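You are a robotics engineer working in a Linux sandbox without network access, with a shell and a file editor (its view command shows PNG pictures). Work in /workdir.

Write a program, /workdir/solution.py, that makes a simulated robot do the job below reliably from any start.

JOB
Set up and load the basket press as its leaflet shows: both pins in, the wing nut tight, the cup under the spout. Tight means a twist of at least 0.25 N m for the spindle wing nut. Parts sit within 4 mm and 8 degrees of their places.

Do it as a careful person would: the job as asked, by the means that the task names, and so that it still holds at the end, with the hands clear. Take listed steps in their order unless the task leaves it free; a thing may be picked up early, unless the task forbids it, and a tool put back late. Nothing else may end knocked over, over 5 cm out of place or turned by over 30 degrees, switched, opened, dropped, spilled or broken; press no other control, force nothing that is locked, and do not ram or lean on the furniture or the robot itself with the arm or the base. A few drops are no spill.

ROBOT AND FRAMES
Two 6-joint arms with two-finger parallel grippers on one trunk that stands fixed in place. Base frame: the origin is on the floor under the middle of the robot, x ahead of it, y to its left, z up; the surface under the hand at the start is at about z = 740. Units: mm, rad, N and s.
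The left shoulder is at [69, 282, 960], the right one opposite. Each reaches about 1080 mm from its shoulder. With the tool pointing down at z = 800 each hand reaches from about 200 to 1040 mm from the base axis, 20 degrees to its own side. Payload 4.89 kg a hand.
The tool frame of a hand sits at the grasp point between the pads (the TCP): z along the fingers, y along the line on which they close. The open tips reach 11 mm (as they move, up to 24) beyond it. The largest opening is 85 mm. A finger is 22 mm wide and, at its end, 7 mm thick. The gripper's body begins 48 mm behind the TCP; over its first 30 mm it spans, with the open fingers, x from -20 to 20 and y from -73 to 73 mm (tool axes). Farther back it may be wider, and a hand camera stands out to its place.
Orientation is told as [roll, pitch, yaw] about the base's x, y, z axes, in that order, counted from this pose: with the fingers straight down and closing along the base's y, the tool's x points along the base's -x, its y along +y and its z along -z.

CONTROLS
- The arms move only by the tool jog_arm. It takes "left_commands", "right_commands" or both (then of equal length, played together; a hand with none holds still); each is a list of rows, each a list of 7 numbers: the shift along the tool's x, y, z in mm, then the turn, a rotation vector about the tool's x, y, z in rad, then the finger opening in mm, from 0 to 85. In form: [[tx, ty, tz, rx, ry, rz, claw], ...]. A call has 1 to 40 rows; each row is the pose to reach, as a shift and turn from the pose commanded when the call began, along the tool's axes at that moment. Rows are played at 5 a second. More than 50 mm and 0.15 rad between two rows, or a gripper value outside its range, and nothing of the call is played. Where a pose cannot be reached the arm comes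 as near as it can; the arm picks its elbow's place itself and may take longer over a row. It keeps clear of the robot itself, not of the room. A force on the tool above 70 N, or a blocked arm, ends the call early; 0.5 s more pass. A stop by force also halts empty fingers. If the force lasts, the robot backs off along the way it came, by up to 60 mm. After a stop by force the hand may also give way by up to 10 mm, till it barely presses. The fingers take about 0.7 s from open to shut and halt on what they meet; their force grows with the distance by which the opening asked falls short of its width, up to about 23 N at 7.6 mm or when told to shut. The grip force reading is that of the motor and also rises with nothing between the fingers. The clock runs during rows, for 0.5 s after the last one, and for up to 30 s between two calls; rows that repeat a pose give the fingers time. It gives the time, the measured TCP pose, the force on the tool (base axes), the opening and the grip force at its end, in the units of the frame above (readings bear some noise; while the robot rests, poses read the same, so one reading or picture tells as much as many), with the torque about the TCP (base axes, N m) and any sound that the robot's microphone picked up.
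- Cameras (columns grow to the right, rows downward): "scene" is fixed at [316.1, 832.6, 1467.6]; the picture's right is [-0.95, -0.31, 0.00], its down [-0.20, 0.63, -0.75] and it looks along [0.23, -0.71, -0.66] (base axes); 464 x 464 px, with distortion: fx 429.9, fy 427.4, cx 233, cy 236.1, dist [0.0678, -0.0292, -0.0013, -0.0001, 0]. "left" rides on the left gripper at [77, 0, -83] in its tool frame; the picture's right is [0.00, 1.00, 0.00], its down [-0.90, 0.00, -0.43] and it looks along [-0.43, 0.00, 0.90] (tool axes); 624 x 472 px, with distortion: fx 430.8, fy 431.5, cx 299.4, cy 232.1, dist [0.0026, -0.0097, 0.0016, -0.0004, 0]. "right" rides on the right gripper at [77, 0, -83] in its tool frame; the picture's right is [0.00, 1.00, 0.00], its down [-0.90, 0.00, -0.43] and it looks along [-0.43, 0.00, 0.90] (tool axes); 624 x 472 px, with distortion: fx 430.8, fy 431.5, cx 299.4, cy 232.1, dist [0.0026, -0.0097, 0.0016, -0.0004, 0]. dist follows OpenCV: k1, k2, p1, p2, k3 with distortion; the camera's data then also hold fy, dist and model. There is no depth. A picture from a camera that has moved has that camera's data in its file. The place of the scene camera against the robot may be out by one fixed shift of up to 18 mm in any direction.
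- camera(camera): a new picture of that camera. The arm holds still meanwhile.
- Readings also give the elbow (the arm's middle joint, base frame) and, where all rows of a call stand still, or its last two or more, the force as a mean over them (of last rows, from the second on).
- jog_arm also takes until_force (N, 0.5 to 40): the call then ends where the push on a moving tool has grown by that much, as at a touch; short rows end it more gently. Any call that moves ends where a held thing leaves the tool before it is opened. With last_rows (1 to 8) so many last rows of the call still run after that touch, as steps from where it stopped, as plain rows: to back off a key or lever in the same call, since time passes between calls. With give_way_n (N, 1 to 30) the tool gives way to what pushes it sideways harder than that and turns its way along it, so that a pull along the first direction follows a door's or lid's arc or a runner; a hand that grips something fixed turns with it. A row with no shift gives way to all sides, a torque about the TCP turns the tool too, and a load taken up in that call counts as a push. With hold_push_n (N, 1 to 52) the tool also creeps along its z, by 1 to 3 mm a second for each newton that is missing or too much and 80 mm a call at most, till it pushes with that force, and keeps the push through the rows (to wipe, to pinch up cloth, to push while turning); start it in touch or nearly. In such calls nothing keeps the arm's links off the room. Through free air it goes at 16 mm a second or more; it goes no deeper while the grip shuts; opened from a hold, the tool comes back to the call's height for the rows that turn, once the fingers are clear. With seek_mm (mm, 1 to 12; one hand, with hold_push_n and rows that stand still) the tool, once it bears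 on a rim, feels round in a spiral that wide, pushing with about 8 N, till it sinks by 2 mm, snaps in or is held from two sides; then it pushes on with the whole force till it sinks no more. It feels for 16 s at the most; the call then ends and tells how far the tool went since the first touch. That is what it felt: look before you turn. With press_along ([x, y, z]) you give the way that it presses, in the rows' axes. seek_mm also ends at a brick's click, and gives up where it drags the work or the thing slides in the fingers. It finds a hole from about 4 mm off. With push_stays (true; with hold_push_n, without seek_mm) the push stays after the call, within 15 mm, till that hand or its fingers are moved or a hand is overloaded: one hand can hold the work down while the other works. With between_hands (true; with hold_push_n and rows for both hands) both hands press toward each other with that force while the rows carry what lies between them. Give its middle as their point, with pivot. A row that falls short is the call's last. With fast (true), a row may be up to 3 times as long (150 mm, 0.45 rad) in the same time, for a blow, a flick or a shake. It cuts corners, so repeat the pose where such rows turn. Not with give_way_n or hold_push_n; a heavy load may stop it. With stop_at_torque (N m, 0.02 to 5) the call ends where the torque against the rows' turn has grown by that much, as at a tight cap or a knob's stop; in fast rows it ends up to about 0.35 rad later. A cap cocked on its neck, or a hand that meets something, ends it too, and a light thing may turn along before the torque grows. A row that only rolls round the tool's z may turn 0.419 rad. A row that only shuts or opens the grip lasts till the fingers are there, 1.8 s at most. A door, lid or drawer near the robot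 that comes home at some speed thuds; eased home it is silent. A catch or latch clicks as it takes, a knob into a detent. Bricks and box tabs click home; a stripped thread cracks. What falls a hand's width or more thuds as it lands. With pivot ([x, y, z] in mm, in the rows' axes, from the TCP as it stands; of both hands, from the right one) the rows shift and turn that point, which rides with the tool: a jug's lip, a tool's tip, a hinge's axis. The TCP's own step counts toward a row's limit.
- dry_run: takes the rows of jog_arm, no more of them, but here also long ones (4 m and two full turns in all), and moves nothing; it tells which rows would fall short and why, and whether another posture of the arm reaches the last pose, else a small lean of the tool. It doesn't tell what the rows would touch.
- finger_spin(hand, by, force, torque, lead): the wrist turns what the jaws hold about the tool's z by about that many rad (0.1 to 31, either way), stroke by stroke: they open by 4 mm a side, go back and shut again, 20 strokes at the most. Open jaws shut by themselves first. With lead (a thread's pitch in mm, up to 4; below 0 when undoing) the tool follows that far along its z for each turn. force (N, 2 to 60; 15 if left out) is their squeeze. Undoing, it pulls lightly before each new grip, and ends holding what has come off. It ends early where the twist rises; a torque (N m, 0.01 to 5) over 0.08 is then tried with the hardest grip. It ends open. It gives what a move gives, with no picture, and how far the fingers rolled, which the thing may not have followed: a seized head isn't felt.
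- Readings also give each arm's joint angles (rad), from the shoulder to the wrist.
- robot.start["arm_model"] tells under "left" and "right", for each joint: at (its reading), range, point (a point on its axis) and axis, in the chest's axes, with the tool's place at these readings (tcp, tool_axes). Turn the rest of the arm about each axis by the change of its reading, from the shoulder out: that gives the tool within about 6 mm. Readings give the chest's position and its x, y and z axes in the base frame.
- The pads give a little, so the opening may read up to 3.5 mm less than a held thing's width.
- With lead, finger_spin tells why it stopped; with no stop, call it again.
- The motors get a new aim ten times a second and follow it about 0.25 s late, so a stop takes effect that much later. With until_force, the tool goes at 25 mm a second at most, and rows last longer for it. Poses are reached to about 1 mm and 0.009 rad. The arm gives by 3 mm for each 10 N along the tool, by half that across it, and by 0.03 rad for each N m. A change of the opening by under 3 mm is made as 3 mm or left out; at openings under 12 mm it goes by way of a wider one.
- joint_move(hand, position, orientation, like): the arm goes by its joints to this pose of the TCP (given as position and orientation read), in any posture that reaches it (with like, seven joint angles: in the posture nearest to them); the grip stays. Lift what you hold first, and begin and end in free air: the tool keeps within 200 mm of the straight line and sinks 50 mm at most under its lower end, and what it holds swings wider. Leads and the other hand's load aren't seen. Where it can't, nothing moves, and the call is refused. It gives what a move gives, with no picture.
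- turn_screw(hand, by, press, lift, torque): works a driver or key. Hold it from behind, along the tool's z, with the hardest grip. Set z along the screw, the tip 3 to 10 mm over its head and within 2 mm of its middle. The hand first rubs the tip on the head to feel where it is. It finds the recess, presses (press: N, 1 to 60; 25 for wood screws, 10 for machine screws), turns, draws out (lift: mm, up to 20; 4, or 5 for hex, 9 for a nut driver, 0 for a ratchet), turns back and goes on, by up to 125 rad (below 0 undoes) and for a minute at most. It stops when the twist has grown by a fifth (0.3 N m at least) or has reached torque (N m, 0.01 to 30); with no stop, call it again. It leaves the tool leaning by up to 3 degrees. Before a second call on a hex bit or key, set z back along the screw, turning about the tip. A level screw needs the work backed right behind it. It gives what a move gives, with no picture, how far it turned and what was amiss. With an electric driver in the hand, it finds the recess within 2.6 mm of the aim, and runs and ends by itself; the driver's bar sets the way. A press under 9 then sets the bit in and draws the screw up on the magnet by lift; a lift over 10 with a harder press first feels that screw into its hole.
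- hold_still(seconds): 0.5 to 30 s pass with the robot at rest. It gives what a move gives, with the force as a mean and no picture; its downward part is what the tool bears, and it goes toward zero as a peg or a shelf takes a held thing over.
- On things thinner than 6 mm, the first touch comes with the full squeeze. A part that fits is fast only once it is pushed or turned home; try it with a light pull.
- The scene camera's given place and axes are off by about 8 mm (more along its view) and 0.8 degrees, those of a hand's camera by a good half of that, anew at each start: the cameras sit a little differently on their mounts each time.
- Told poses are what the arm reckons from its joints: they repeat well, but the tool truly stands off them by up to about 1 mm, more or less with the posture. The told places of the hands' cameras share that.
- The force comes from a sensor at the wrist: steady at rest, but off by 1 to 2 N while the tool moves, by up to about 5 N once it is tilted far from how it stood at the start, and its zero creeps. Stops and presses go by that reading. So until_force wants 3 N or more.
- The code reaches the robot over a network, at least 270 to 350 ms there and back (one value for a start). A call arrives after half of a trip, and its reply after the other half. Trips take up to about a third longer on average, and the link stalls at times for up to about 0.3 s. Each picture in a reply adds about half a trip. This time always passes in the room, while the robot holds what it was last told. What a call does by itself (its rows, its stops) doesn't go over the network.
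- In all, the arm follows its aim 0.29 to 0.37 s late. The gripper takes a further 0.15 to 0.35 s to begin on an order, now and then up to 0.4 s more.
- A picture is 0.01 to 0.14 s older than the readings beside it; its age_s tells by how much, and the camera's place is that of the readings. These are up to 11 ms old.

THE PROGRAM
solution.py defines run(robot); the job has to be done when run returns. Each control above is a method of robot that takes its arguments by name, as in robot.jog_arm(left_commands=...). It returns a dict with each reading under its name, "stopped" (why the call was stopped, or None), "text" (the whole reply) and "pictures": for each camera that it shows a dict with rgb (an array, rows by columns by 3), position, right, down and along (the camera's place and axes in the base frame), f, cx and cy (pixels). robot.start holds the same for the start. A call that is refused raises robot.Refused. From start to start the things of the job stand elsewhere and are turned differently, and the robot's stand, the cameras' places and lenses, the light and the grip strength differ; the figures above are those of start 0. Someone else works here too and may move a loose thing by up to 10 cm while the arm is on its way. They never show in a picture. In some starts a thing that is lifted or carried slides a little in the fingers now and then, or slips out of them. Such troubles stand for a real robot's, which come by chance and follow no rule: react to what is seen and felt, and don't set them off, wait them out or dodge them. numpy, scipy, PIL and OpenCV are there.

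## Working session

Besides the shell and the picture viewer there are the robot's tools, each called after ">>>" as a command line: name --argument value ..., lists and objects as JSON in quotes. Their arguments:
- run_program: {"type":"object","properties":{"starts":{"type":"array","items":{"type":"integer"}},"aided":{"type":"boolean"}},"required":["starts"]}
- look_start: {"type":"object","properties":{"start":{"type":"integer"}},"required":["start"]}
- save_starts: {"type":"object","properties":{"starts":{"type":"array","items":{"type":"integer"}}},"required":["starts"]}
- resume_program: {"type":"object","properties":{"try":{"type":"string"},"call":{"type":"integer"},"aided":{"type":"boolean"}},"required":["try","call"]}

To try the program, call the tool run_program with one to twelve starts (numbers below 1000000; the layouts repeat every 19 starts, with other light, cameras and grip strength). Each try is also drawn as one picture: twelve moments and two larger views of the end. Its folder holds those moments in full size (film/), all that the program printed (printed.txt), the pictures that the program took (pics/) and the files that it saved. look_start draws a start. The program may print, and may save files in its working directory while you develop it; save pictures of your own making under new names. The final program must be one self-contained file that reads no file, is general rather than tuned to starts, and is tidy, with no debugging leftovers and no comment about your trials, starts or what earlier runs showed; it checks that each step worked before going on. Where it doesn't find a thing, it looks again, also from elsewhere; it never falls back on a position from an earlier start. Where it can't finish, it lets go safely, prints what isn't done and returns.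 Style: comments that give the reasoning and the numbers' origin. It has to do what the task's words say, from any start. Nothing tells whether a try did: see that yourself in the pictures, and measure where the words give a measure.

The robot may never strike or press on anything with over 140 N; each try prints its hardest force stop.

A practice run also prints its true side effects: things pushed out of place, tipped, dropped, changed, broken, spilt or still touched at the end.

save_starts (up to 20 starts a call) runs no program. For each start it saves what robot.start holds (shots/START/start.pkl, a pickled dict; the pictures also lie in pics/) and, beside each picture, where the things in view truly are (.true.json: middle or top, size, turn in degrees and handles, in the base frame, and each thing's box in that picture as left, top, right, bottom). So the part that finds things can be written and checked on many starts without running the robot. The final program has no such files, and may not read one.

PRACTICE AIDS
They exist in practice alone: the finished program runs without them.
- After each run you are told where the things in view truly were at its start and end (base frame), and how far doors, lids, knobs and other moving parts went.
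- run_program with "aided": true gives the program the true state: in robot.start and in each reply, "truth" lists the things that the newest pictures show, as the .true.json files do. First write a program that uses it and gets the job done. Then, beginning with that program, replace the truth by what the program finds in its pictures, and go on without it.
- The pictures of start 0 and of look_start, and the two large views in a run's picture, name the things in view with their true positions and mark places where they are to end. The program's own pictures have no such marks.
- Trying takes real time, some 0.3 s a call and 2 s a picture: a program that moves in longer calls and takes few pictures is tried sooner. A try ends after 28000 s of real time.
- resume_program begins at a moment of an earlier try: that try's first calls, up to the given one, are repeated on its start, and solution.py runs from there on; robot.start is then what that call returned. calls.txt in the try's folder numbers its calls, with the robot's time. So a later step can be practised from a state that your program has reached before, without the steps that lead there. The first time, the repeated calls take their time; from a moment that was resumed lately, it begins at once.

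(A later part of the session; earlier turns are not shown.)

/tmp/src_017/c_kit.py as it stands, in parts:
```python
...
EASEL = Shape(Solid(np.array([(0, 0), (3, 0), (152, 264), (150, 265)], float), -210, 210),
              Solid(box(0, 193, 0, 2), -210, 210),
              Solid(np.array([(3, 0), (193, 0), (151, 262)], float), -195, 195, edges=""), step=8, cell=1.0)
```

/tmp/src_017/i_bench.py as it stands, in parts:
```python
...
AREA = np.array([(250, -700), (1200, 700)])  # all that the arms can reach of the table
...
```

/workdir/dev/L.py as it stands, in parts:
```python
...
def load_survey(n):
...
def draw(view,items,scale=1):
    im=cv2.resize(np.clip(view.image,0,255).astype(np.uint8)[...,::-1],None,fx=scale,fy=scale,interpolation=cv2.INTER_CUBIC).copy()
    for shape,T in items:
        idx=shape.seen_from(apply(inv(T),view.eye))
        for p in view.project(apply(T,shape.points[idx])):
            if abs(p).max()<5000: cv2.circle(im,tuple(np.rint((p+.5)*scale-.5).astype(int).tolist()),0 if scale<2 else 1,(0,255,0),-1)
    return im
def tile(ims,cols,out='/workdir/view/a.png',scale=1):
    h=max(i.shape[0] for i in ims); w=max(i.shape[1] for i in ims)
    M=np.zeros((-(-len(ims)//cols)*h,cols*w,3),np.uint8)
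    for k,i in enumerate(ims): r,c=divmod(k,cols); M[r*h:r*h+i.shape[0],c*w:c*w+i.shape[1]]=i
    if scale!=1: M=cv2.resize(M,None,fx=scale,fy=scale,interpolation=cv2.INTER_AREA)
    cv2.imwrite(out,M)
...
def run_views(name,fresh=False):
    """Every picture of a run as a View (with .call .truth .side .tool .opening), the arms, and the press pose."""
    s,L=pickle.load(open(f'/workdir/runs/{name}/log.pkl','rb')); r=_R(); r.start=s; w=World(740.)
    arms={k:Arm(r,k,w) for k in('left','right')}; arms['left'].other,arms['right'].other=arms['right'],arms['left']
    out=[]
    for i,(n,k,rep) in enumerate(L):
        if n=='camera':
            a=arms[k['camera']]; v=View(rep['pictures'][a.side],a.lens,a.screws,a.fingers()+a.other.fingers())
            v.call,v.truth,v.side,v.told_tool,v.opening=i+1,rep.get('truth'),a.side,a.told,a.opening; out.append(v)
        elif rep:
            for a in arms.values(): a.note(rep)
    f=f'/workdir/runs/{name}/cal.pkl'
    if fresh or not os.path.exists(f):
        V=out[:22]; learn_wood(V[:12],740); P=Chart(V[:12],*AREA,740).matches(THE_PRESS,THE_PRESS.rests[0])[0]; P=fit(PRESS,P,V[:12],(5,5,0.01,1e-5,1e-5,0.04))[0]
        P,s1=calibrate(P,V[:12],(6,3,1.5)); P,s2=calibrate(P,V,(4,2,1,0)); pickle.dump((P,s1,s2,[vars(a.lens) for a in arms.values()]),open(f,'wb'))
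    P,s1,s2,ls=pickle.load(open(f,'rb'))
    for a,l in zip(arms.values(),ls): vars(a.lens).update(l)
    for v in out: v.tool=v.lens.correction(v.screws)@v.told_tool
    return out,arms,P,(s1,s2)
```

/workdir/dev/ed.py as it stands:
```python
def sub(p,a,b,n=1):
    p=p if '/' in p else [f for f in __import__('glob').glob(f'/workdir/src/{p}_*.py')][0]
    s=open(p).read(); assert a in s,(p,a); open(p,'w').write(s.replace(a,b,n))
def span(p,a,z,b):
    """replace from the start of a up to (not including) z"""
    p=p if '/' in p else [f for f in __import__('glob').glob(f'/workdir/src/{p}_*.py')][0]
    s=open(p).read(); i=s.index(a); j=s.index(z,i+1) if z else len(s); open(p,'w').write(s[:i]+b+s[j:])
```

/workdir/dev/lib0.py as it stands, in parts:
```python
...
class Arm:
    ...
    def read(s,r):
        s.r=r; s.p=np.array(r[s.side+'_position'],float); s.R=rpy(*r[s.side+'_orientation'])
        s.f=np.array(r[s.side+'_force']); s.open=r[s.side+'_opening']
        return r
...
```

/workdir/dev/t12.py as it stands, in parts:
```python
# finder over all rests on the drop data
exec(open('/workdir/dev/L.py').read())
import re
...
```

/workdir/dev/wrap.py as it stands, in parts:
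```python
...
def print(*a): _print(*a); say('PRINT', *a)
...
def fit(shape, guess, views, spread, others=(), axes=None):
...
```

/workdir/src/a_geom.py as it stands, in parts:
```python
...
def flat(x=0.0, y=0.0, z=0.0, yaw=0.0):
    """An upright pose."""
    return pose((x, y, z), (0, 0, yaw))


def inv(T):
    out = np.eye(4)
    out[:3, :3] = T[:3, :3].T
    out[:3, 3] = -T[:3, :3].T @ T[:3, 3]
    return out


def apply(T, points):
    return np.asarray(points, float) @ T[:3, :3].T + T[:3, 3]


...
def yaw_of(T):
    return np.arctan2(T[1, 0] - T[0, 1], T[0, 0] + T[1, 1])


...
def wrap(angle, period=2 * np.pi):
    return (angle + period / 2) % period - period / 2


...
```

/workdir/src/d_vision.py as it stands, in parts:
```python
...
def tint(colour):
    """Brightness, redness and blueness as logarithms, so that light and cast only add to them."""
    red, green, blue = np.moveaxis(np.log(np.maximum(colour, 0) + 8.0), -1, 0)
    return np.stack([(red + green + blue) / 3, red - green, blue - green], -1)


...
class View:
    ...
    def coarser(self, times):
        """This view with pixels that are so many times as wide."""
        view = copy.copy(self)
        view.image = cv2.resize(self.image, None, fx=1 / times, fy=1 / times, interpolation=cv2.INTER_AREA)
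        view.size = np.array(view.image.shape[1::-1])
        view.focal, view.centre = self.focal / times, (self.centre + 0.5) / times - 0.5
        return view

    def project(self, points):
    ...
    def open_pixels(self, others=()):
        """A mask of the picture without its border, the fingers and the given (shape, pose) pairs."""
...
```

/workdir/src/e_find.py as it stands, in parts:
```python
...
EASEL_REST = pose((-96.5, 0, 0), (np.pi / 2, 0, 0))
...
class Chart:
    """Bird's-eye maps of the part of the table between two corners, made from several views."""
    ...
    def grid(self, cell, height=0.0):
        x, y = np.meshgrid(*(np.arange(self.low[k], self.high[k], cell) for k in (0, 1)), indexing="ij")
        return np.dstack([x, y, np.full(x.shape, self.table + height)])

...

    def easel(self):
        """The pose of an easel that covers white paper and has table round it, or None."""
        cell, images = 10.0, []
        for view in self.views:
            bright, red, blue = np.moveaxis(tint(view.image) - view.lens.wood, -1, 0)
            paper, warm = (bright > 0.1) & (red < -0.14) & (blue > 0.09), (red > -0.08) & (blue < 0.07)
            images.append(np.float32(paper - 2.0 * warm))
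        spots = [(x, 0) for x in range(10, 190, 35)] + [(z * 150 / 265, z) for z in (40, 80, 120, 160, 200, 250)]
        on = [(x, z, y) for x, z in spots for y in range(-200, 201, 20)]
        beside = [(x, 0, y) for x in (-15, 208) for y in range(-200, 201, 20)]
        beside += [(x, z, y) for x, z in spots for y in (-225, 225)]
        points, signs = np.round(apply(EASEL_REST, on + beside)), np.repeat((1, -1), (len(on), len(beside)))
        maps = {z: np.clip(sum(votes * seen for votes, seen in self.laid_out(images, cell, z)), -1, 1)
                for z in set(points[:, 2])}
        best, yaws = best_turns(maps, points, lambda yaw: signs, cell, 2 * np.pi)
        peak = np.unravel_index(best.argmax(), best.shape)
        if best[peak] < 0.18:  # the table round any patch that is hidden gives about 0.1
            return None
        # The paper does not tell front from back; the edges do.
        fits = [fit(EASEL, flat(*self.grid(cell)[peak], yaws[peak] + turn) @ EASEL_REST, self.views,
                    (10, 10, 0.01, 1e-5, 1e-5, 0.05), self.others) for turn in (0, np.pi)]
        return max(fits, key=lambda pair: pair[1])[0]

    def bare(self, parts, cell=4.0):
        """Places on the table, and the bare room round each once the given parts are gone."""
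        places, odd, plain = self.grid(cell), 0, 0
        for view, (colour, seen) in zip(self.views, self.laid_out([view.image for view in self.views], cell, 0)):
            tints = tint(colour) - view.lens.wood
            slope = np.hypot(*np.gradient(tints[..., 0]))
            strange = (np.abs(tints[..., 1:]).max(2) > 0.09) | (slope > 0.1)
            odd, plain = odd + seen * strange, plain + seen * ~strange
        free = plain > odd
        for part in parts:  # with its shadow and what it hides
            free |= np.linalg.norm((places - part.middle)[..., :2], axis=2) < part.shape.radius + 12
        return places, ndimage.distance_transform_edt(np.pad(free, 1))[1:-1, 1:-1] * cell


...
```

View /workdir/view/a.png

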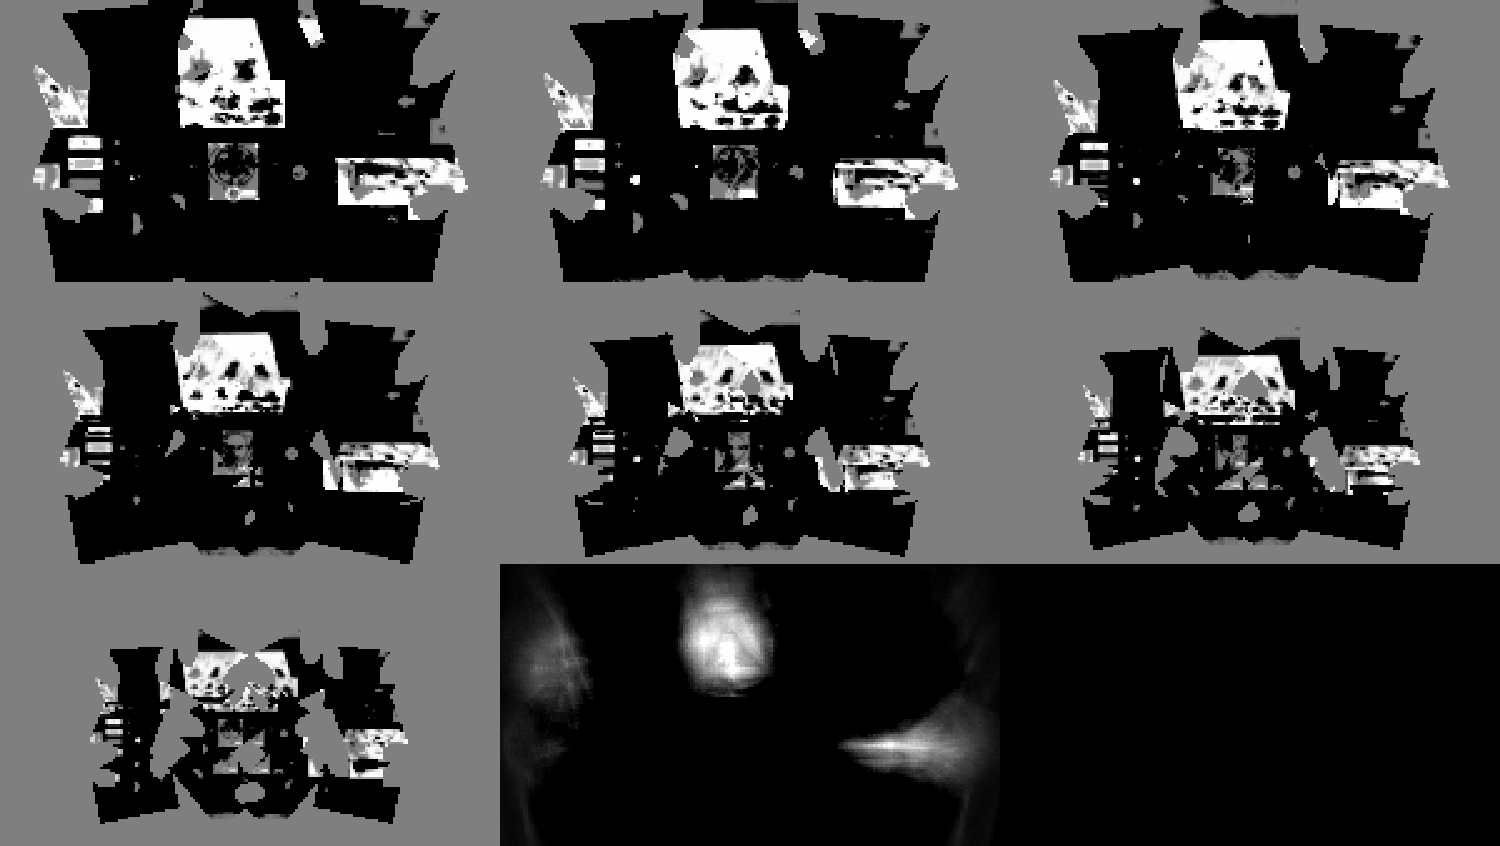

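```bash
cd /workdir; cat > /tmp/ed7.py <<'EOF'
exec(open('/workdir/dev/ed.py').read())
span('e','        peak = np.unravel_index(best.argmax()','    def bare(','''        # The table round any patch that is hidden gives about 0.1.
        peaks = np.nonzero((best == ndimage.maximum_filter(best, 3)) & (best > max(0.18, 0.8 * best.max())))
        guesses = sorted(zip(-best[peaks], *self.grid(cell)[peaks].T, yaws[peaks]))[:6]
        # The paper tells the place only roughly, and not front from back; the edges do.
        fits = [fit(EASEL, flat(*place, yaw + turn) @ EASEL_REST, self.views, (10, 10, 0.01, 1e-5, 1e-5, 0.05), self.others)
                for _, *place, yaw in guesses for turn in (0, np.pi)]
        return max(fits, key=lambda pair: pair[1], default=[None])[0]

''')
sub('e',"(red > -0.08) & (blue < 0.07)\n","(red > -0.08) & (blue < 0.07)\n            warm &= bright > -0.7  # dark print on the paper says nothing\n")
EOF
python /tmp/ed7.py; cat > /tmp/v4.py <<'EOF'
exec(open('/workdir/dev/L.py').read())
for d in sorted(glob.glob('/workdir/runs/01[567]*'))[int(sys.argv[1])::2]:
    if not os.path.exists(d+'/log.pkl'): continue
    n=int(d.split('start')[1]); t0=time.time()
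    try: V,arms,P,_=run_views(d.split('/')[-1])
    except Exception as e: print(d,repr(e)); continue
    V=V[:12]; tr=[t for t in load_survey(n%19)[2] if 'leaflet' in t['name']]; E=[]; line=f'{n}:'; t0=time.time()
    while len(E)<4:
        T=Chart(V,*(AREA + ((0, -300), (100, 300))),740,E).easel()
        if T is None: break
        s=fit(EASEL,T,V,(1,1,.01,1e-5,1e-5,.005),E)[1]
        E.append((EASEL,T)); c=apply(T,EASEL.middle); t=min(tr,key=lambda t:np.hypot(*(c[:2]-t['centre'][:2])))
        line+=f" {c[:2].round()} e{np.hypot(*(c[:2]-t['centre'][:2])):.0f} a{np.degrees(wrap(yaw_of(T@inv(EASEL_REST))-np.radians(t['yaw']+90))):.0f} s{s:.2f}"
    print(line,len(tr),round(time.time()-t0),flush=True)
EOF
export OMP_NUM_THREADS=1; timeout 570 python /tmp/v4.py 0 > /tmp/o1.txt 2>&1 & timeout 570 python /tmp/v4.py 1 > /tmp/o2.txt 2>&1; wait; cat /tmp/o1.txt /tmp/o2.txt
```

```text
19: [879.  63.] e1 a-1 s0.77 [ 571. -560.] e0 a-0 s0.74 [988. 737.] e683 a-91 s0.66 2 6
21: 2 0
23: [879.   9.] e1 a0 s0.78 [ 571. -611.] e1 a0 s0.78 [875. 799.] e789 a-0 s0.72 2 5
25: [871.  14.] e1 a0 s0.79 [ 571. -609.] e1 a0 s0.78 [875. 800.] e786 a1 s0.72 2 4
27: [871.  76.] e1 a-0 s0.75 [ 571. -510.] e0 a-0 s0.73 2 5
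29: [ 622. -609.] e2 a0 s0.78 [930.  11.] e1 a0 s0.73 [925. 800.] e790 a-180 s0.76 2 5
38: [879.  63.] e1 a-0 s0.74 [ 572. -559.] e1 a0 s0.74 [988. 738.] e684 a-91 s0.67 2 4
42: [ 570. -610.] e1 a-0 s0.77 [879.  10.] e0 a-0 s0.74 [978. 741.] e737 a121 s0.23 2 4
46: [871.  76.] e1 a-0 s0.76 [ 570. -510.] e1 a-0 s0.73 2 4
48: [ 621. -610.] e0 a0 s0.76 [929.   9.] e1 a-0 s0.74 [925. 799.] e789 a180 s0.74 2 5
51: [918. 164.] e2 a0 s0.78 [ 623. -509.] e2 a0 s0.69 [954. 788.] e626 a-86 s0.51 2 5
54: [ 621. -560.] e0 a0 s0.81 [908.  34.] e1 a-0 s0.78 [956. 735.] e702 a-92 s0.44 2 4
60: [861. 162.] e1 a-1 s0.70 [ 570. -510.] e1 a-0 s0.70 2 4
64: [867.  60.] e1 a-0 s0.80 [ 570. -560.] e1 a0 s0.75 [818. 731.] e673 a94 s0.34 2 5
20: [880. -39.] e1 a-0 s0.77 [ 571. -659.] e1 a0 s0.75 [876. 751.] e791 a-0 s0.81 2 4
22: [861. 162.] e1 a-1 s0.72 [ 571. -511.] e1 a-0 s0.71 2 5
24: [1064.  -79.] e4 a0 s0.76 [ 774. -659.] e3 a-180 s0.68 2 3
26: [868.  61.] e1 a-0 s0.75 [ 573. -559.] e2 a-0 s0.72 [988. 737.] e688 a-89 s0.69 2 5
28: [865.  84.] e1 a-0 s0.73 [ 570. -510.] e1 a-0 s0.71 2 5
30: [956.  38.] e3 a-0 s0.78 [ 672. -560.] e1 a-0 s0.73 2 2
41: [860. 162.] e0 a-1 s0.70 [ 571. -510.] e0 a-0 s0.69 2 4
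45: [868.  61.] e1 a-0 s0.77 [ 572. -559.] e1 a0 s0.74 [988. 738.] e688 a-89 s0.63 2 5
47: [865.  84.] e1 a-0 s0.77 [ 572. -510.] e1 a-0 s0.73 2 4
49: [954.  37.] e2 a-0 s0.78 [ 670. -561.] e1 a0 s0.77 2 4
53: [881.  24.] e2 a-0 s0.79 [ 571. -610.] e0 a-0 s0.80 [876. 801.] e777 a-0 s0.76 2 3
57: [879.  63.] e1 a-1 s0.77 [ 570. -560.] e1 a-0 s0.77 [876. 850.] e787 a179 s0.72 2 5
61: [880.  10.] e1 a-0 s0.79 [ 571. -610.] e0 a0 s0.76 2 3
```

```bash
cd /workdir; head -5 runs/015_start21/trace.txt | cut -c1-250; cat > /tmp/v5.py <<'EOF'
exec(open('/workdir/dev/L.py').read())
ims=[]
for name,idx in (('015_start24',(9,10,11)),('016_start42',(0,4,5)),('016_start51',(0,4,5))):
    V,arms,P,s=run_views(name); print(name,len(V),s); V=V[:12]; E=[]
    while len(E)<4:
        T=Chart(V,*(AREA + ((0, -300), (100, 300))),740,E).easel()
        if T is None: break
        E.append((EASEL,T))
    ims+=[draw(V[min(i,len(V)-1)],E,2) for i in idx]
tile(ims,3,scale=0.42)
V,arms,P,s=run_views('015_start21'); print(len(V),s,P)
EOF
python /tmp/v5.py
```

```text
015_start24 53 (0.8458420833890082, 0.8418303949598446)
016_start42 128 (0.710113380840661, 0.7137634077520949)
016_start51 121 (0.8348840214860235, 0.8012882755225824)
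48 (0.8132139290357746, 0.8033782047377137) [[ -1.    -0.    -0.   763.91]
 [  0.    -1.     0.   -60.43]
 [ -0.     0.     1.   739.83]
 [  0.     0.     0.     1.  ]]head: cannot open 'runs/015_start21/trace.txt' for reading: No such file or directory
```

View /workdir/view/a.png

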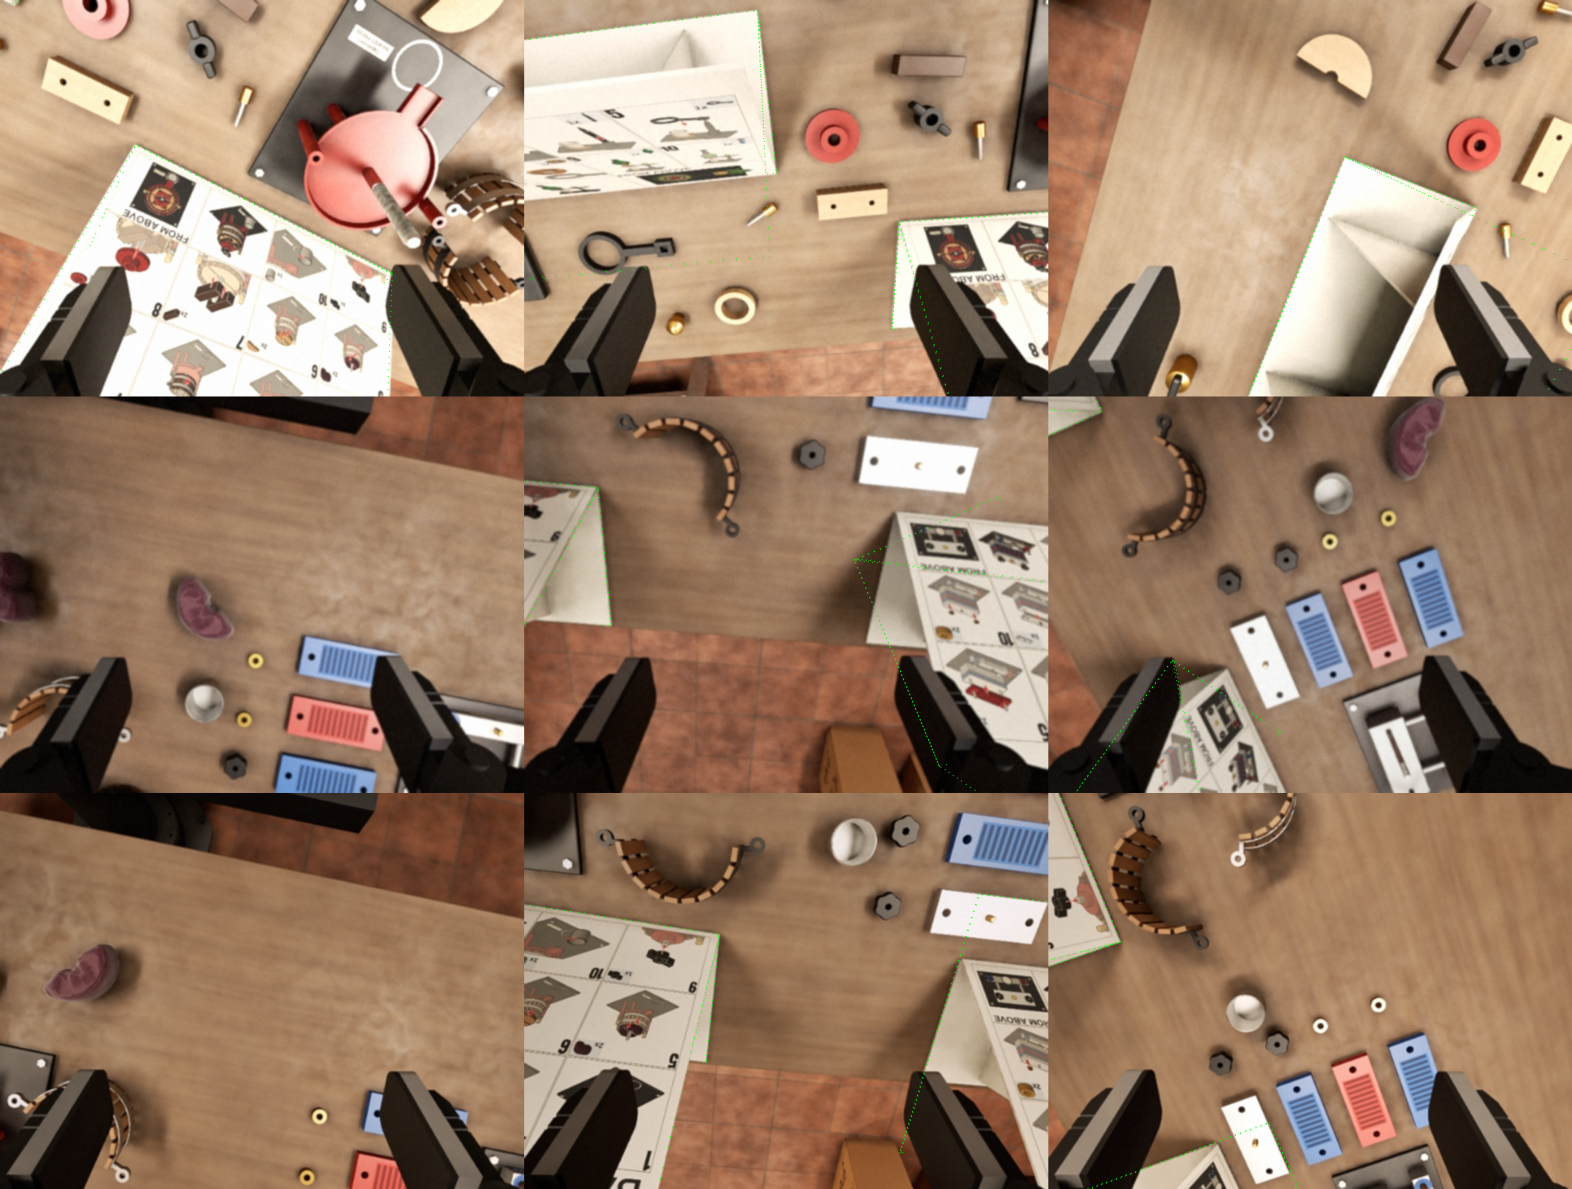

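```bash
cd /workdir; cp src/e_find.py /tmp/e_find_bak.py; cat > /tmp/ed8.py <<'EOF'
exec(open('/workdir/dev/ed.py').read())
span('e','    def easel(self):','    def bare(','''    def easel(self):
        """The pose of the easel whose outline covers most white paper and least table, or None."""
        views, votes = [view.coarser(4) for view in self.views], []
        for view, mask in zip(views, self.masks):
            bright, red, blue = np.moveaxis(tint(view.image) - view.lens.wood, -1, 0)
            paper, wood = (bright > -0.3) & (red < -0.12) & (blue > 0.08), (bright > -0.7) & (red > -0.08) & (blue < 0.07)
            votes.append((paper - 2.0 * wood) * cv2.resize(mask, view.size, interpolation=cv2.INTER_NEAREST))
        corners = apply(EASEL_REST, [(x, z, y) for x, z in ((0, 0), (193, 0), (151, 265)) for y in (-210, 210)])

        def covered(tries):
            points = np.array([apply(flat(x, y, self.table, yaw), corners) for x, y, yaw in tries])
            return sum(np.array([cv2.fillConvexPoly(np.zeros_like(vote), cv2.convexHull(pixels), 1).ravel() @ vote.ravel()
                                 for pixels in np.clip(view.project(points), -2e4, 2e4).astype(np.int32)])
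                       for view, vote in zip(views, votes))

        rng = np.random.default_rng(0)
        tries = rng.uniform((*self.low, 0), (*self.high, 2 * np.pi), (2000, 3))
        for scatter in (70, 50, 30, 18, 10, 5):  # mm, at the easel's middle and about as much at its ends
            kept = tries[np.argsort(-covered(tries))[:30]]
            tries = kept[rng.integers(30, size=600)] + rng.normal(size=(600, 3)) * scatter * (1, 1, 1 / 150)
            tries[:150, 2] += rng.integers(4, size=150) * np.pi / 2
            tries[-30:] = kept
        scores = covered(tries)
        if scores.max() < 600:  # pixels; the end of an easel at the border of one view has twice as many
            return None
        x, y, yaw = tries[scores.argmax()]
        guess = flat(x, y, self.table, yaw) @ EASEL_REST
        print(int(scores.max()),end=' ')
        return fit(EASEL, guess, self.views, (8, 8, 0.01, 1e-5, 1e-5, 0.04), self.others)[0]

''')
EOF
python /tmp/ed8.py; export OMP_NUM_THREADS=1; timeout 570 python /tmp/v4.py 0 > /tmp/o1.txt 2>&1 & timeout 570 python /tmp/v4.py 1 > /tmp/o2.txt 2>&1; wait; cat /tmp/o1.txt /tmp/o2.txt
```

```text
11999 6037 1909 19: [879.  63.] e1 a-1 s0.77 [ 571. -560.] e0 a-0 s0.74 [876. 850.] e787 a-2 s0.71 2 3
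1563 21: [905. 655.] e121 a-174 s0.24 2 2
11371 5895 2530 23: [879.   9.] e1 a0 s0.78 [ 571. -611.] e1 a0 s0.78 [875. 799.] e789 a-0 s0.72 2 3
11747 5379 2270 25: [871.  14.] e1 a0 s0.79 [ 571. -609.] e1 a0 s0.78 [876. 800.] e786 a1 s0.72 2 3
10478 4635 1243 27: [871.  76.] e1 a-0 s0.75 [ 571. -510.] e0 a-0 s0.73 [876. 899.] e823 a-180 s0.70 2 3
9580 5813 1927 692 29: [930.  11.] e1 a0 s0.73 [ 622. -609.] e2 a0 s0.77 [925. 800.] e790 a-180 s0.76 [594. 910.] e960 a-180 s0.53 2 3
10823 5458 1772 38: [879.  63.] e1 a-0 s0.74 [ 572. -560.] e1 a0 s0.74 [876. 851.] e788 a-2 s0.72 2 3
11583 5385 2499 42: [879.  10.] e0 a-0 s0.74 [ 570. -610.] e1 a-0 s0.77 [876. 800.] e790 a-0 s0.77 2 3
9614 5304 945 46: [871.  76.] e1 a-0 s0.76 [ 570. -510.] e1 a-0 s0.73 [877. 900.] e824 a180 s0.72 2 3
9392 5679 1645 48: [929.   9.] e1 a-0 s0.74 [ 621. -610.] e0 a0 s0.76 [925. 799.] e789 a180 s0.74 2 3
10807 7378 1059 51: [918. 164.] e2 a0 s0.78 [ 623. -509.] e2 a0 s0.69 [926. 901.] e738 a2 s0.68 2 4
10377 6159 1632 54: [908.  34.] e1 a-0 s0.78 [ 621. -560.] e0 a0 s0.81 [925. 849.] e814 a178 s0.80 2 4
13180 6905 1144 60: [861. 162.] e1 a-1 s0.70 [ 570. -510.] e1 a-0 s0.70 [876. 900.] e738 a179 s0.70 2 4
13576 6801 2132 64: [867.  60.] e1 a-0 s0.80 [ 570. -560.] e1 a0 s0.75 [821. 734.] e676 a93 s0.42 2 4
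12203 3156 4305 720 20: [880. -39.] e1 a-0 s0.77 [876. 751.] e791 a-0 s0.81 [ 571. -659.] e1 a0 s0.75 [545. 865.] e964 a-0 s0.49 2 4
12806 6726 1207 22: [861. 162.] e1 a-1 s0.72 [ 571. -511.] e1 a-0 s0.71 [874. 899.] e737 a179 s0.68 2 3
2266 1464 24: [ 774. -659.] e3 a0 s0.65 [1176. -102.] e118 a90 s0.43 2 2
12093 6357 1859 26: [868.  61.] e1 a-0 s0.75 [ 573. -559.] e2 a-0 s0.72 [876. 850.] e790 a1 s0.71 2 3
12982 5577 1243 28: [865.  84.] e1 a-0 s0.73 [ 570. -510.] e1 a-0 s0.71 [875. 900.] e816 a178 s0.70 2 3
8796 6421 969 30: [956.  38.] e3 a-0 s0.78 [ 672. -560.] e1 a-0 s0.73 [976. 850.] e812 a-180 s0.84 2 3
13396 6766 1028 41: [860. 162.] e0 a-1 s0.70 [ 571. -510.] e0 a-0 s0.69 [874. 900.] e738 a179 s0.72 2 3
12640 5372 1916 45: [868.  61.] e1 a-0 s0.77 [ 572. -559.] e1 a0 s0.74 [876. 851.] e791 a1 s0.74 2 3
12455 5340 1116 47: [865.  84.] e1 a-0 s0.77 [ 572. -510.] e1 a-0 s0.73 [874. 900.] e816 a178 s0.76 2 3
7561 5830 1118 49: [954.  37.] e2 a-0 s0.78 [ 670. -561.] e1 a0 s0.77 [976. 848.] e810 a-180 s0.85 2 4
11610 4470 2491 53: [881.  24.] e2 a-0 s0.79 [ 571. -610.] e0 a-0 s0.80 [876. 801.] e777 a-0 s0.76 2 4
11084 6104 1926 57: [879.  63.] e1 a-1 s0.77 [ 570. -560.] e1 a-0 s0.77 [877. 850.] e787 a-2 s0.71 2 4
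9828 4570 2246 61: [880.  10.] e1 a-0 s0.79 [ 571. -610.] e0 a0 s0.76 [875. 800.] e790 a-0 s0.71 2 4
```

```bash
cd /workdir; cat > /tmp/v6.py <<'EOF'
exec(open('/workdir/dev/L.py').read())
for d in sorted(glob.glob('/workdir/runs/01[567]*')):
    if not os.path.exists(d+'/log.pkl'): continue
    n=int(d.split('start')[1]); V,arms,P,_=run_views(d.split('/')[-1]); V=V[:12]
    tr=[t for t in load_survey(n%19)[2] if 'leaflet' in t['name']]
    E=[(EASEL,flat(*t['centre'][:2],740,np.radians(t['yaw']+90))@EASEL_REST) for t in tr]; line=f'{n}:'
    for a in arms.values():
        I=[];O=[]
        for v in V:
            if v.lens is a.lens:
                m=v.open_pixels(); e=v.open_pixels(E); t=tint(v.coarser(4).image)-v.lens.wood; m=m[2::4,2::4]; e=e[2::4,2::4]
                I.append(t[(m>0)&(e==0)]); O.append(t[e>0])
        I=np.vstack(I); O=np.vstack(O); I=I[I[:,0]>np.percentile(I[:,0],35)]
        line+=f" wood{a.lens.wood} paper{np.median(I,0)} r90 {np.percentile(I[:,1],85):.2f} b10 {np.percentile(I[:,2],15):.2f} tab {np.percentile(O[:,1],20):.2f} {np.percentile(O[:,2],80):.2f}|"
    print(line)
EOF
python /tmp/v6.py
```

```text
19: wood[ 4.9   0.21 -0.19] paper[ 0.5  -0.18  0.14] r90 -0.17 b10 0.13 tab -0.04 0.06| wood[ 4.86  0.26 -0.22] paper[ 0.47 -0.18  0.14] r90 -0.16 b10 0.11 tab -0.04 0.02|
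20: wood[ 4.88  0.26 -0.23] paper[ 0.53 -0.21  0.16] r90 -0.19 b10 0.13 tab -0.06 0.07| wood[ 4.76  0.27 -0.24] paper[ 0.5  -0.22  0.14] r90 -0.20 b10 0.13 tab -0.05 0.01|
21: wood[ 5.06  0.13 -0.17] paper[ 0.36 -0.12  0.12] r90 -0.11 b10 0.11 tab -0.04 0.03| wood[ 5.02  0.12 -0.15] paper[ 0.38 -0.12  0.12] r90 -0.11 b10 0.10 tab -0.04 0.06|
22: wood[ 4.79  0.15 -0.18] paper[ 0.47 -0.15  0.14] r90 -0.15 b10 0.13 tab -0.03 0.05| wood[ 4.98  0.21 -0.2 ] paper[ 0.43 -0.16  0.13] r90 -0.14 b10 0.09 tab -0.04 0.02|
23: wood[ 4.86  0.2  -0.23] paper[ 0.5  -0.19  0.16] r90 -0.18 b10 0.14 tab -0.03 0.06| wood[ 4.81  0.27 -0.26] paper[ 0.49 -0.2   0.16] r90 -0.18 b10 0.12 tab -0.06 0.03|
24: wood[ 5.13  0.13 -0.16] paper[ 0.31 -0.1   0.12] r90 -0.10 b10 0.11 tab -0.03 0.05| wood[ 5.21  0.16 -0.19] paper[ 0.32 -0.14  0.14] r90 -0.12 b10 0.12 tab -0.03 0.03|
25: wood[ 4.84  0.21 -0.2 ] paper[ 0.54 -0.19  0.15] r90 -0.18 b10 0.13 tab -0.03 0.06| wood[ 4.75  0.29 -0.24] paper[ 0.49 -0.21  0.14] r90 -0.19 b10 0.11 tab -0.07 0.04|
26: wood[ 4.88  0.21 -0.19] paper[ 0.49 -0.18  0.14] r90 -0.17 b10 0.13 tab -0.05 0.05| wood[ 4.9   0.21 -0.2 ] paper[ 0.45 -0.16  0.13] r90 -0.15 b10 0.10 tab -0.03 0.01|
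27: wood[ 5.03  0.18 -0.23] paper[ 0.44 -0.15  0.17] r90 -0.15 b10 0.15 tab -0.04 0.04| wood[ 5.01  0.18 -0.24] paper[ 0.37 -0.14  0.16] r90 -0.12 b10 0.14 tab -0.03 0.03|
28: wood[ 4.88  0.17 -0.16] paper[ 0.5  -0.15  0.13] r90 -0.14 b10 0.13 tab -0.03 0.05| wood[ 4.78  0.17 -0.16] paper[ 0.43 -0.14  0.11] r90 -0.13 b10 0.09 tab -0.03 0.02|
29: wood[ 4.96  0.18 -0.17] paper[ 0.42 -0.16  0.15] r90 -0.15 b10 0.13 tab -0.04 0.06| wood[ 4.89  0.22 -0.21] paper[ 0.48 -0.18  0.15] r90 -0.17 b10 0.13 tab -0.05 0.03|
30: wood[ 4.96  0.22 -0.22] paper[ 0.46 -0.18  0.16] r90 -0.17 b10 0.14 tab -0.04 0.06| wood[ 4.96  0.23 -0.23] paper[ 0.48 -0.19  0.15] r90 -0.17 b10 0.13 tab -0.04 0.02|
38: wood[ 4.99  0.23 -0.26] paper[ 0.4  -0.18  0.18] r90 -0.17 b10 0.17 tab -0.05 0.06| wood[ 5.04  0.21 -0.27] paper[ 0.37 -0.16  0.17] r90 -0.14 b10 0.14 tab -0.04 0.03|
41: wood[ 4.95  0.26 -0.23] paper[ 0.48 -0.18  0.15] r90 -0.17 b10 0.13 tab -0.04 0.05| wood[ 4.94  0.21 -0.21] paper[ 0.39 -0.16  0.13] r90 -0.14 b10 0.10 tab -0.02 0.02|
42: wood[ 4.74  0.26 -0.21] paper[ 0.55 -0.21  0.14] r90 -0.19 b10 0.11 tab -0.06 0.07| wood[ 4.86  0.23 -0.2 ] paper[ 0.5  -0.19  0.13] r90 -0.17 b10 0.11 tab -0.03 0.01|
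45: wood[ 4.87  0.22 -0.21] paper[ 0.47 -0.18  0.14] r90 -0.17 b10 0.13 tab -0.05 0.06| wood[ 4.93  0.13 -0.15] paper[ 0.47 -0.16  0.12] r90 -0.14 b10 0.09 tab -0.03 0.01|
46: wood[ 5.07  0.18 -0.26] paper[ 0.42 -0.15  0.17] r90 -0.14 b10 0.16 tab -0.04 0.05| wood[ 5.06  0.19 -0.25] paper[ 0.36 -0.15  0.17] r90 -0.13 b10 0.14 tab -0.04 0.03|
47: wood[ 4.9   0.2  -0.19] paper[ 0.43 -0.16  0.14] r90 -0.16 b10 0.13 tab -0.03 0.04| wood[ 4.87  0.27 -0.19] paper[ 0.46 -0.17  0.12] r90 -0.14 b10 0.08 tab -0.04 0.02|
48: wood[ 5.    0.2  -0.25] paper[ 0.45 -0.15  0.17] r90 -0.14 b10 0.16 tab -0.03 0.06| wood[ 5.02  0.23 -0.27] paper[ 0.46 -0.19  0.18] r90 -0.17 b10 0.15 tab -0.06 0.04|
49: wood[ 5.08  0.16 -0.17] paper[ 0.41 -0.15  0.14] r90 -0.14 b10 0.13 tab -0.06 0.06| wood[ 5.03  0.16 -0.18] paper[ 0.44 -0.14  0.13] r90 -0.13 b10 0.12 tab -0.03 0.03|
51: wood[ 4.86  0.27 -0.27] paper[ 0.5  -0.2   0.18] r90 -0.19 b10 0.17 tab -0.05 0.05| wood[ 4.85  0.22 -0.26] paper[ 0.4  -0.18  0.16] r90 -0.15 b10 0.11 tab -0.04 0.02|
53: wood[ 4.75  0.22 -0.23] paper[ 0.51 -0.19  0.15] r90 -0.18 b10 0.12 tab -0.04 0.06| wood[ 4.77  0.3  -0.25] paper[ 0.53 -0.19  0.14] r90 -0.17 b10 0.10 tab -0.05 0.02|
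54: wood[ 4.9   0.21 -0.21] paper[ 0.49 -0.17  0.15] r90 -0.16 b10 0.13 tab -0.04 0.06| wood[ 4.91  0.2  -0.21] paper[ 0.48 -0.17  0.14] r90 -0.15 b10 0.12 tab -0.03 0.02|
57: wood[ 4.99  0.14 -0.13] paper[ 0.42 -0.14  0.12] r90 -0.14 b10 0.11 tab -0.04 0.06| wood[ 4.94  0.18 -0.16] paper[ 0.43 -0.15  0.12] r90 -0.14 b10 0.10 tab -0.03 0.02|
60: wood[ 4.97  0.24 -0.2 ] paper[ 0.49 -0.19  0.14] r90 -0.18 b10 0.14 tab -0.05 0.05| wood[ 4.9   0.23 -0.22] paper[ 0.37 -0.17  0.13] r90 -0.15 b10 0.09 tab -0.03 0.02|
61: wood[ 5.11  0.15 -0.12] paper[ 0.39 -0.14  0.1 ] r90 -0.13 b10 0.09 tab -0.03 0.06| wood[ 5.06  0.13 -0.12] paper[ 0.43 -0.15  0.11] r90 -0.14 b10 0.10 tab -0.06 0.04|
64: wood[ 4.84  0.25 -0.25] paper[ 0.55 -0.21  0.17] r90 -0.20 b10 0.15 tab -0.07 0.07| wood[ 4.9   0.24 -0.26] paper[ 0.48 -0.18  0.15] r90 -0.17 b10 0.12 tab -0.02 0.01|
```

```bash
cd /workdir; cat > /tmp/ed9.py <<'EOF'
exec(open('/workdir/dev/ed.py').read())
span('e','            paper, wood = (bright > -0.3)','        corners = apply(EASEL_REST','''            # Paper is 0.22 to 0.38 bluer than the wood, worn wood up to 0.15; dark print says nothing.
            vote = np.clip((blue - red - 0.17) / 0.04, -2, 1) * (bright > -0.4)
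            votes.append(vote * cv2.resize(mask, view.size, interpolation=cv2.INTER_NEAREST))
''')
EOF
python /tmp/ed9.py; export OMP_NUM_THREADS=1; timeout 570 python /tmp/v4.py 0 > /tmp/o1.txt 2>&1 & timeout 570 python /tmp/v4.py 1 > /tmp/o2.txt 2>&1; wait; cat /tmp/o1.txt /tmp/o2.txt
```

```text
12743 6997 2010 19: [879.  63.] e1 a-1 s0.77 [ 571. -560.] e0 a-0 s0.74 [876. 850.] e787 a-2 s0.71 2 3
8107 827 21: [829. 559.] e1 a0 s0.74 [ 525. -850.] e792 a-178 s0.78 2 2
12415 6432 2589 23: [879.   9.] e1 a0 s0.78 [ 571. -611.] e1 a0 s0.78 [875. 799.] e789 a-0 s0.72 2 3
12876 6258 2360 25: [871.  14.] e1 a0 s0.79 [ 571. -609.] e1 a0 s0.78 [876. 800.] e786 a1 s0.72 2 3
11478 6459 1348 27: [871.  76.] e1 a-0 s0.76 [ 571. -510.] e0 a-0 s0.73 [875. 899.] e823 a-180 s0.69 2 3
10233 6322 2027 789 29: [930.  11.] e1 a0 s0.73 [ 622. -609.] e2 a0 s0.77 [925. 800.] e790 a-180 s0.76 [598. 910.] e959 a179 s0.54 2 3
11595 6371 1884 38: [879.  63.] e1 a-0 s0.74 [ 572. -559.] e1 a0 s0.74 [876. 851.] e788 a-2 s0.72 2 3
12570 6491 2669 42: [879.  10.] e0 a-0 s0.74 [ 570. -610.] e1 a-0 s0.77 [876. 800.] e790 a-0 s0.77 2 3
11169 6574 1099 46: [871.  76.] e1 a-0 s0.76 [ 570. -510.] e1 a-0 s0.73 [877. 900.] e824 a180 s0.72 2 3
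10143 6097 1782 48: [929.   9.] e1 a-0 s0.74 [ 621. -610.] e0 a0 s0.76 [925. 799.] e789 a180 s0.74 2 3
11633 8099 1168 51: [918. 164.] e2 a0 s0.78 [ 623. -509.] e2 a0 s0.69 [926. 901.] e738 a2 s0.68 2 3
11088 6689 1678 54: [908.  34.] e1 a-0 s0.78 [ 621. -560.] e0 a0 s0.81 [925. 849.] e814 a178 s0.80 2 3
14131 8089 1317 60: [861. 162.] e1 a-1 s0.70 [ 570. -510.] e1 a-0 s0.70 [877. 900.] e738 a179 s0.69 2 3
13934 7318 2324 64: [867.  60.] e1 a-0 s0.80 [ 571. -560.] e1 a0 s0.75 [817. 729.] e671 a95 s0.30 2 3
12698 4875 3209 772 20: [880. -39.] e1 a-0 s0.77 [ 571. -659.] e1 a0 s0.75 [876. 751.] e791 a-0 s0.81 [546. 865.] e964 a-0 s0.49 2 3
13805 7397 1354 22: [861. 162.] e1 a-1 s0.72 [ 571. -511.] e1 a-0 s0.71 [875. 899.] e737 a179 s0.68 2 3
4095 3640 821 24: [ 774. -659.] e3 a0 s0.65 [1063.  -79.] e4 a-180 s0.65 [1076.  752.] e834 a-178 s0.74 2 3
12955 7036 1987 26: [868.  61.] e1 a-0 s0.75 [ 573. -559.] e2 a0 s0.72 [876. 850.] e790 a1 s0.71 2 3
13395 6833 1342 28: [865.  84.] e1 a-0 s0.73 [ 570. -510.] e1 a-0 s0.71 [875. 900.] e816 a178 s0.70 2 3
9286 7042 1005 30: [956.  38.] e3 a-0 s0.78 [ 672. -560.] e1 a-0 s0.73 [976. 850.] e812 a-180 s0.84 2 3
14023 7471 1177 41: [860. 162.] e0 a-1 s0.70 [ 571. -510.] e0 a-0 s0.69 [874. 900.] e738 a179 s0.72 2 3
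13145 6730 2019 45: [868.  61.] e1 a-0 s0.77 [ 572. -559.] e1 a0 s0.74 [876. 851.] e791 a1 s0.74 2 3
13482 6948 1251 47: [865.  84.] e1 a-0 s0.77 [ 572. -510.] e1 a-0 s0.73 [874. 900.] e816 a178 s0.76 2 3
8225 6277 1194 49: [954.  37.] e2 a-0 s0.78 [ 670. -561.] e1 a0 s0.77 [976. 848.] e810 a-0 s0.74 2 3
12759 6260 2567 53: [881.  24.] e2 a-0 s0.79 [ 571. -610.] e0 a-0 s0.80 [876. 801.] e777 a-0 s0.76 2 3
11942 6805 1984 57: [879.  63.] e1 a-1 s0.77 [ 570. -560.] e1 a-0 s0.77 [877. 850.] e787 a-2 s0.72 2 3
10824 5814 2382 61: [880.  10.] e1 a-0 s0.79 [ 571. -610.] e0 a0 s0.76 [875. 799.] e789 a-0 s0.71 2 3
```

```bash
cd /workdir; cat > /tmp/v5.py <<'EOF'
exec(open('/workdir/dev/L.py').read())
ims=[]
for name,n,idx in (('015_start21',21,(1,2,6,7,8,11)),('015_start24',24,(2,3,4,8,9,10))):
    V,arms,P,s=run_views(name); V=V[:12]
    tr=[t for t in load_survey(n%19)[2] if 'leaflet' in t['name']]
    E=[(EASEL,flat(*t['centre'][:2],740,np.radians(t['yaw']+90))@EASEL_REST) for t in tr]
    for i in idx:
        v=V[i]; im=draw(v,E,1); bright, red, blue = np.moveaxis(tint(v.coarser(4).image) - v.lens.wood, -1, 0)
        vote = np.clip((blue - red - 0.17) / 0.04, -2, 1) * (bright > -0.4)
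        ims+=[im,cv2.resize(cv2.cvtColor(np.uint8((vote+2)*85),cv2.COLOR_GRAY2BGR),None,fx=4,fy=4,interpolation=0)]
tile(ims,6,scale=0.42)
EOF
python /tmp/v5.py
```

```text
(no output)
```

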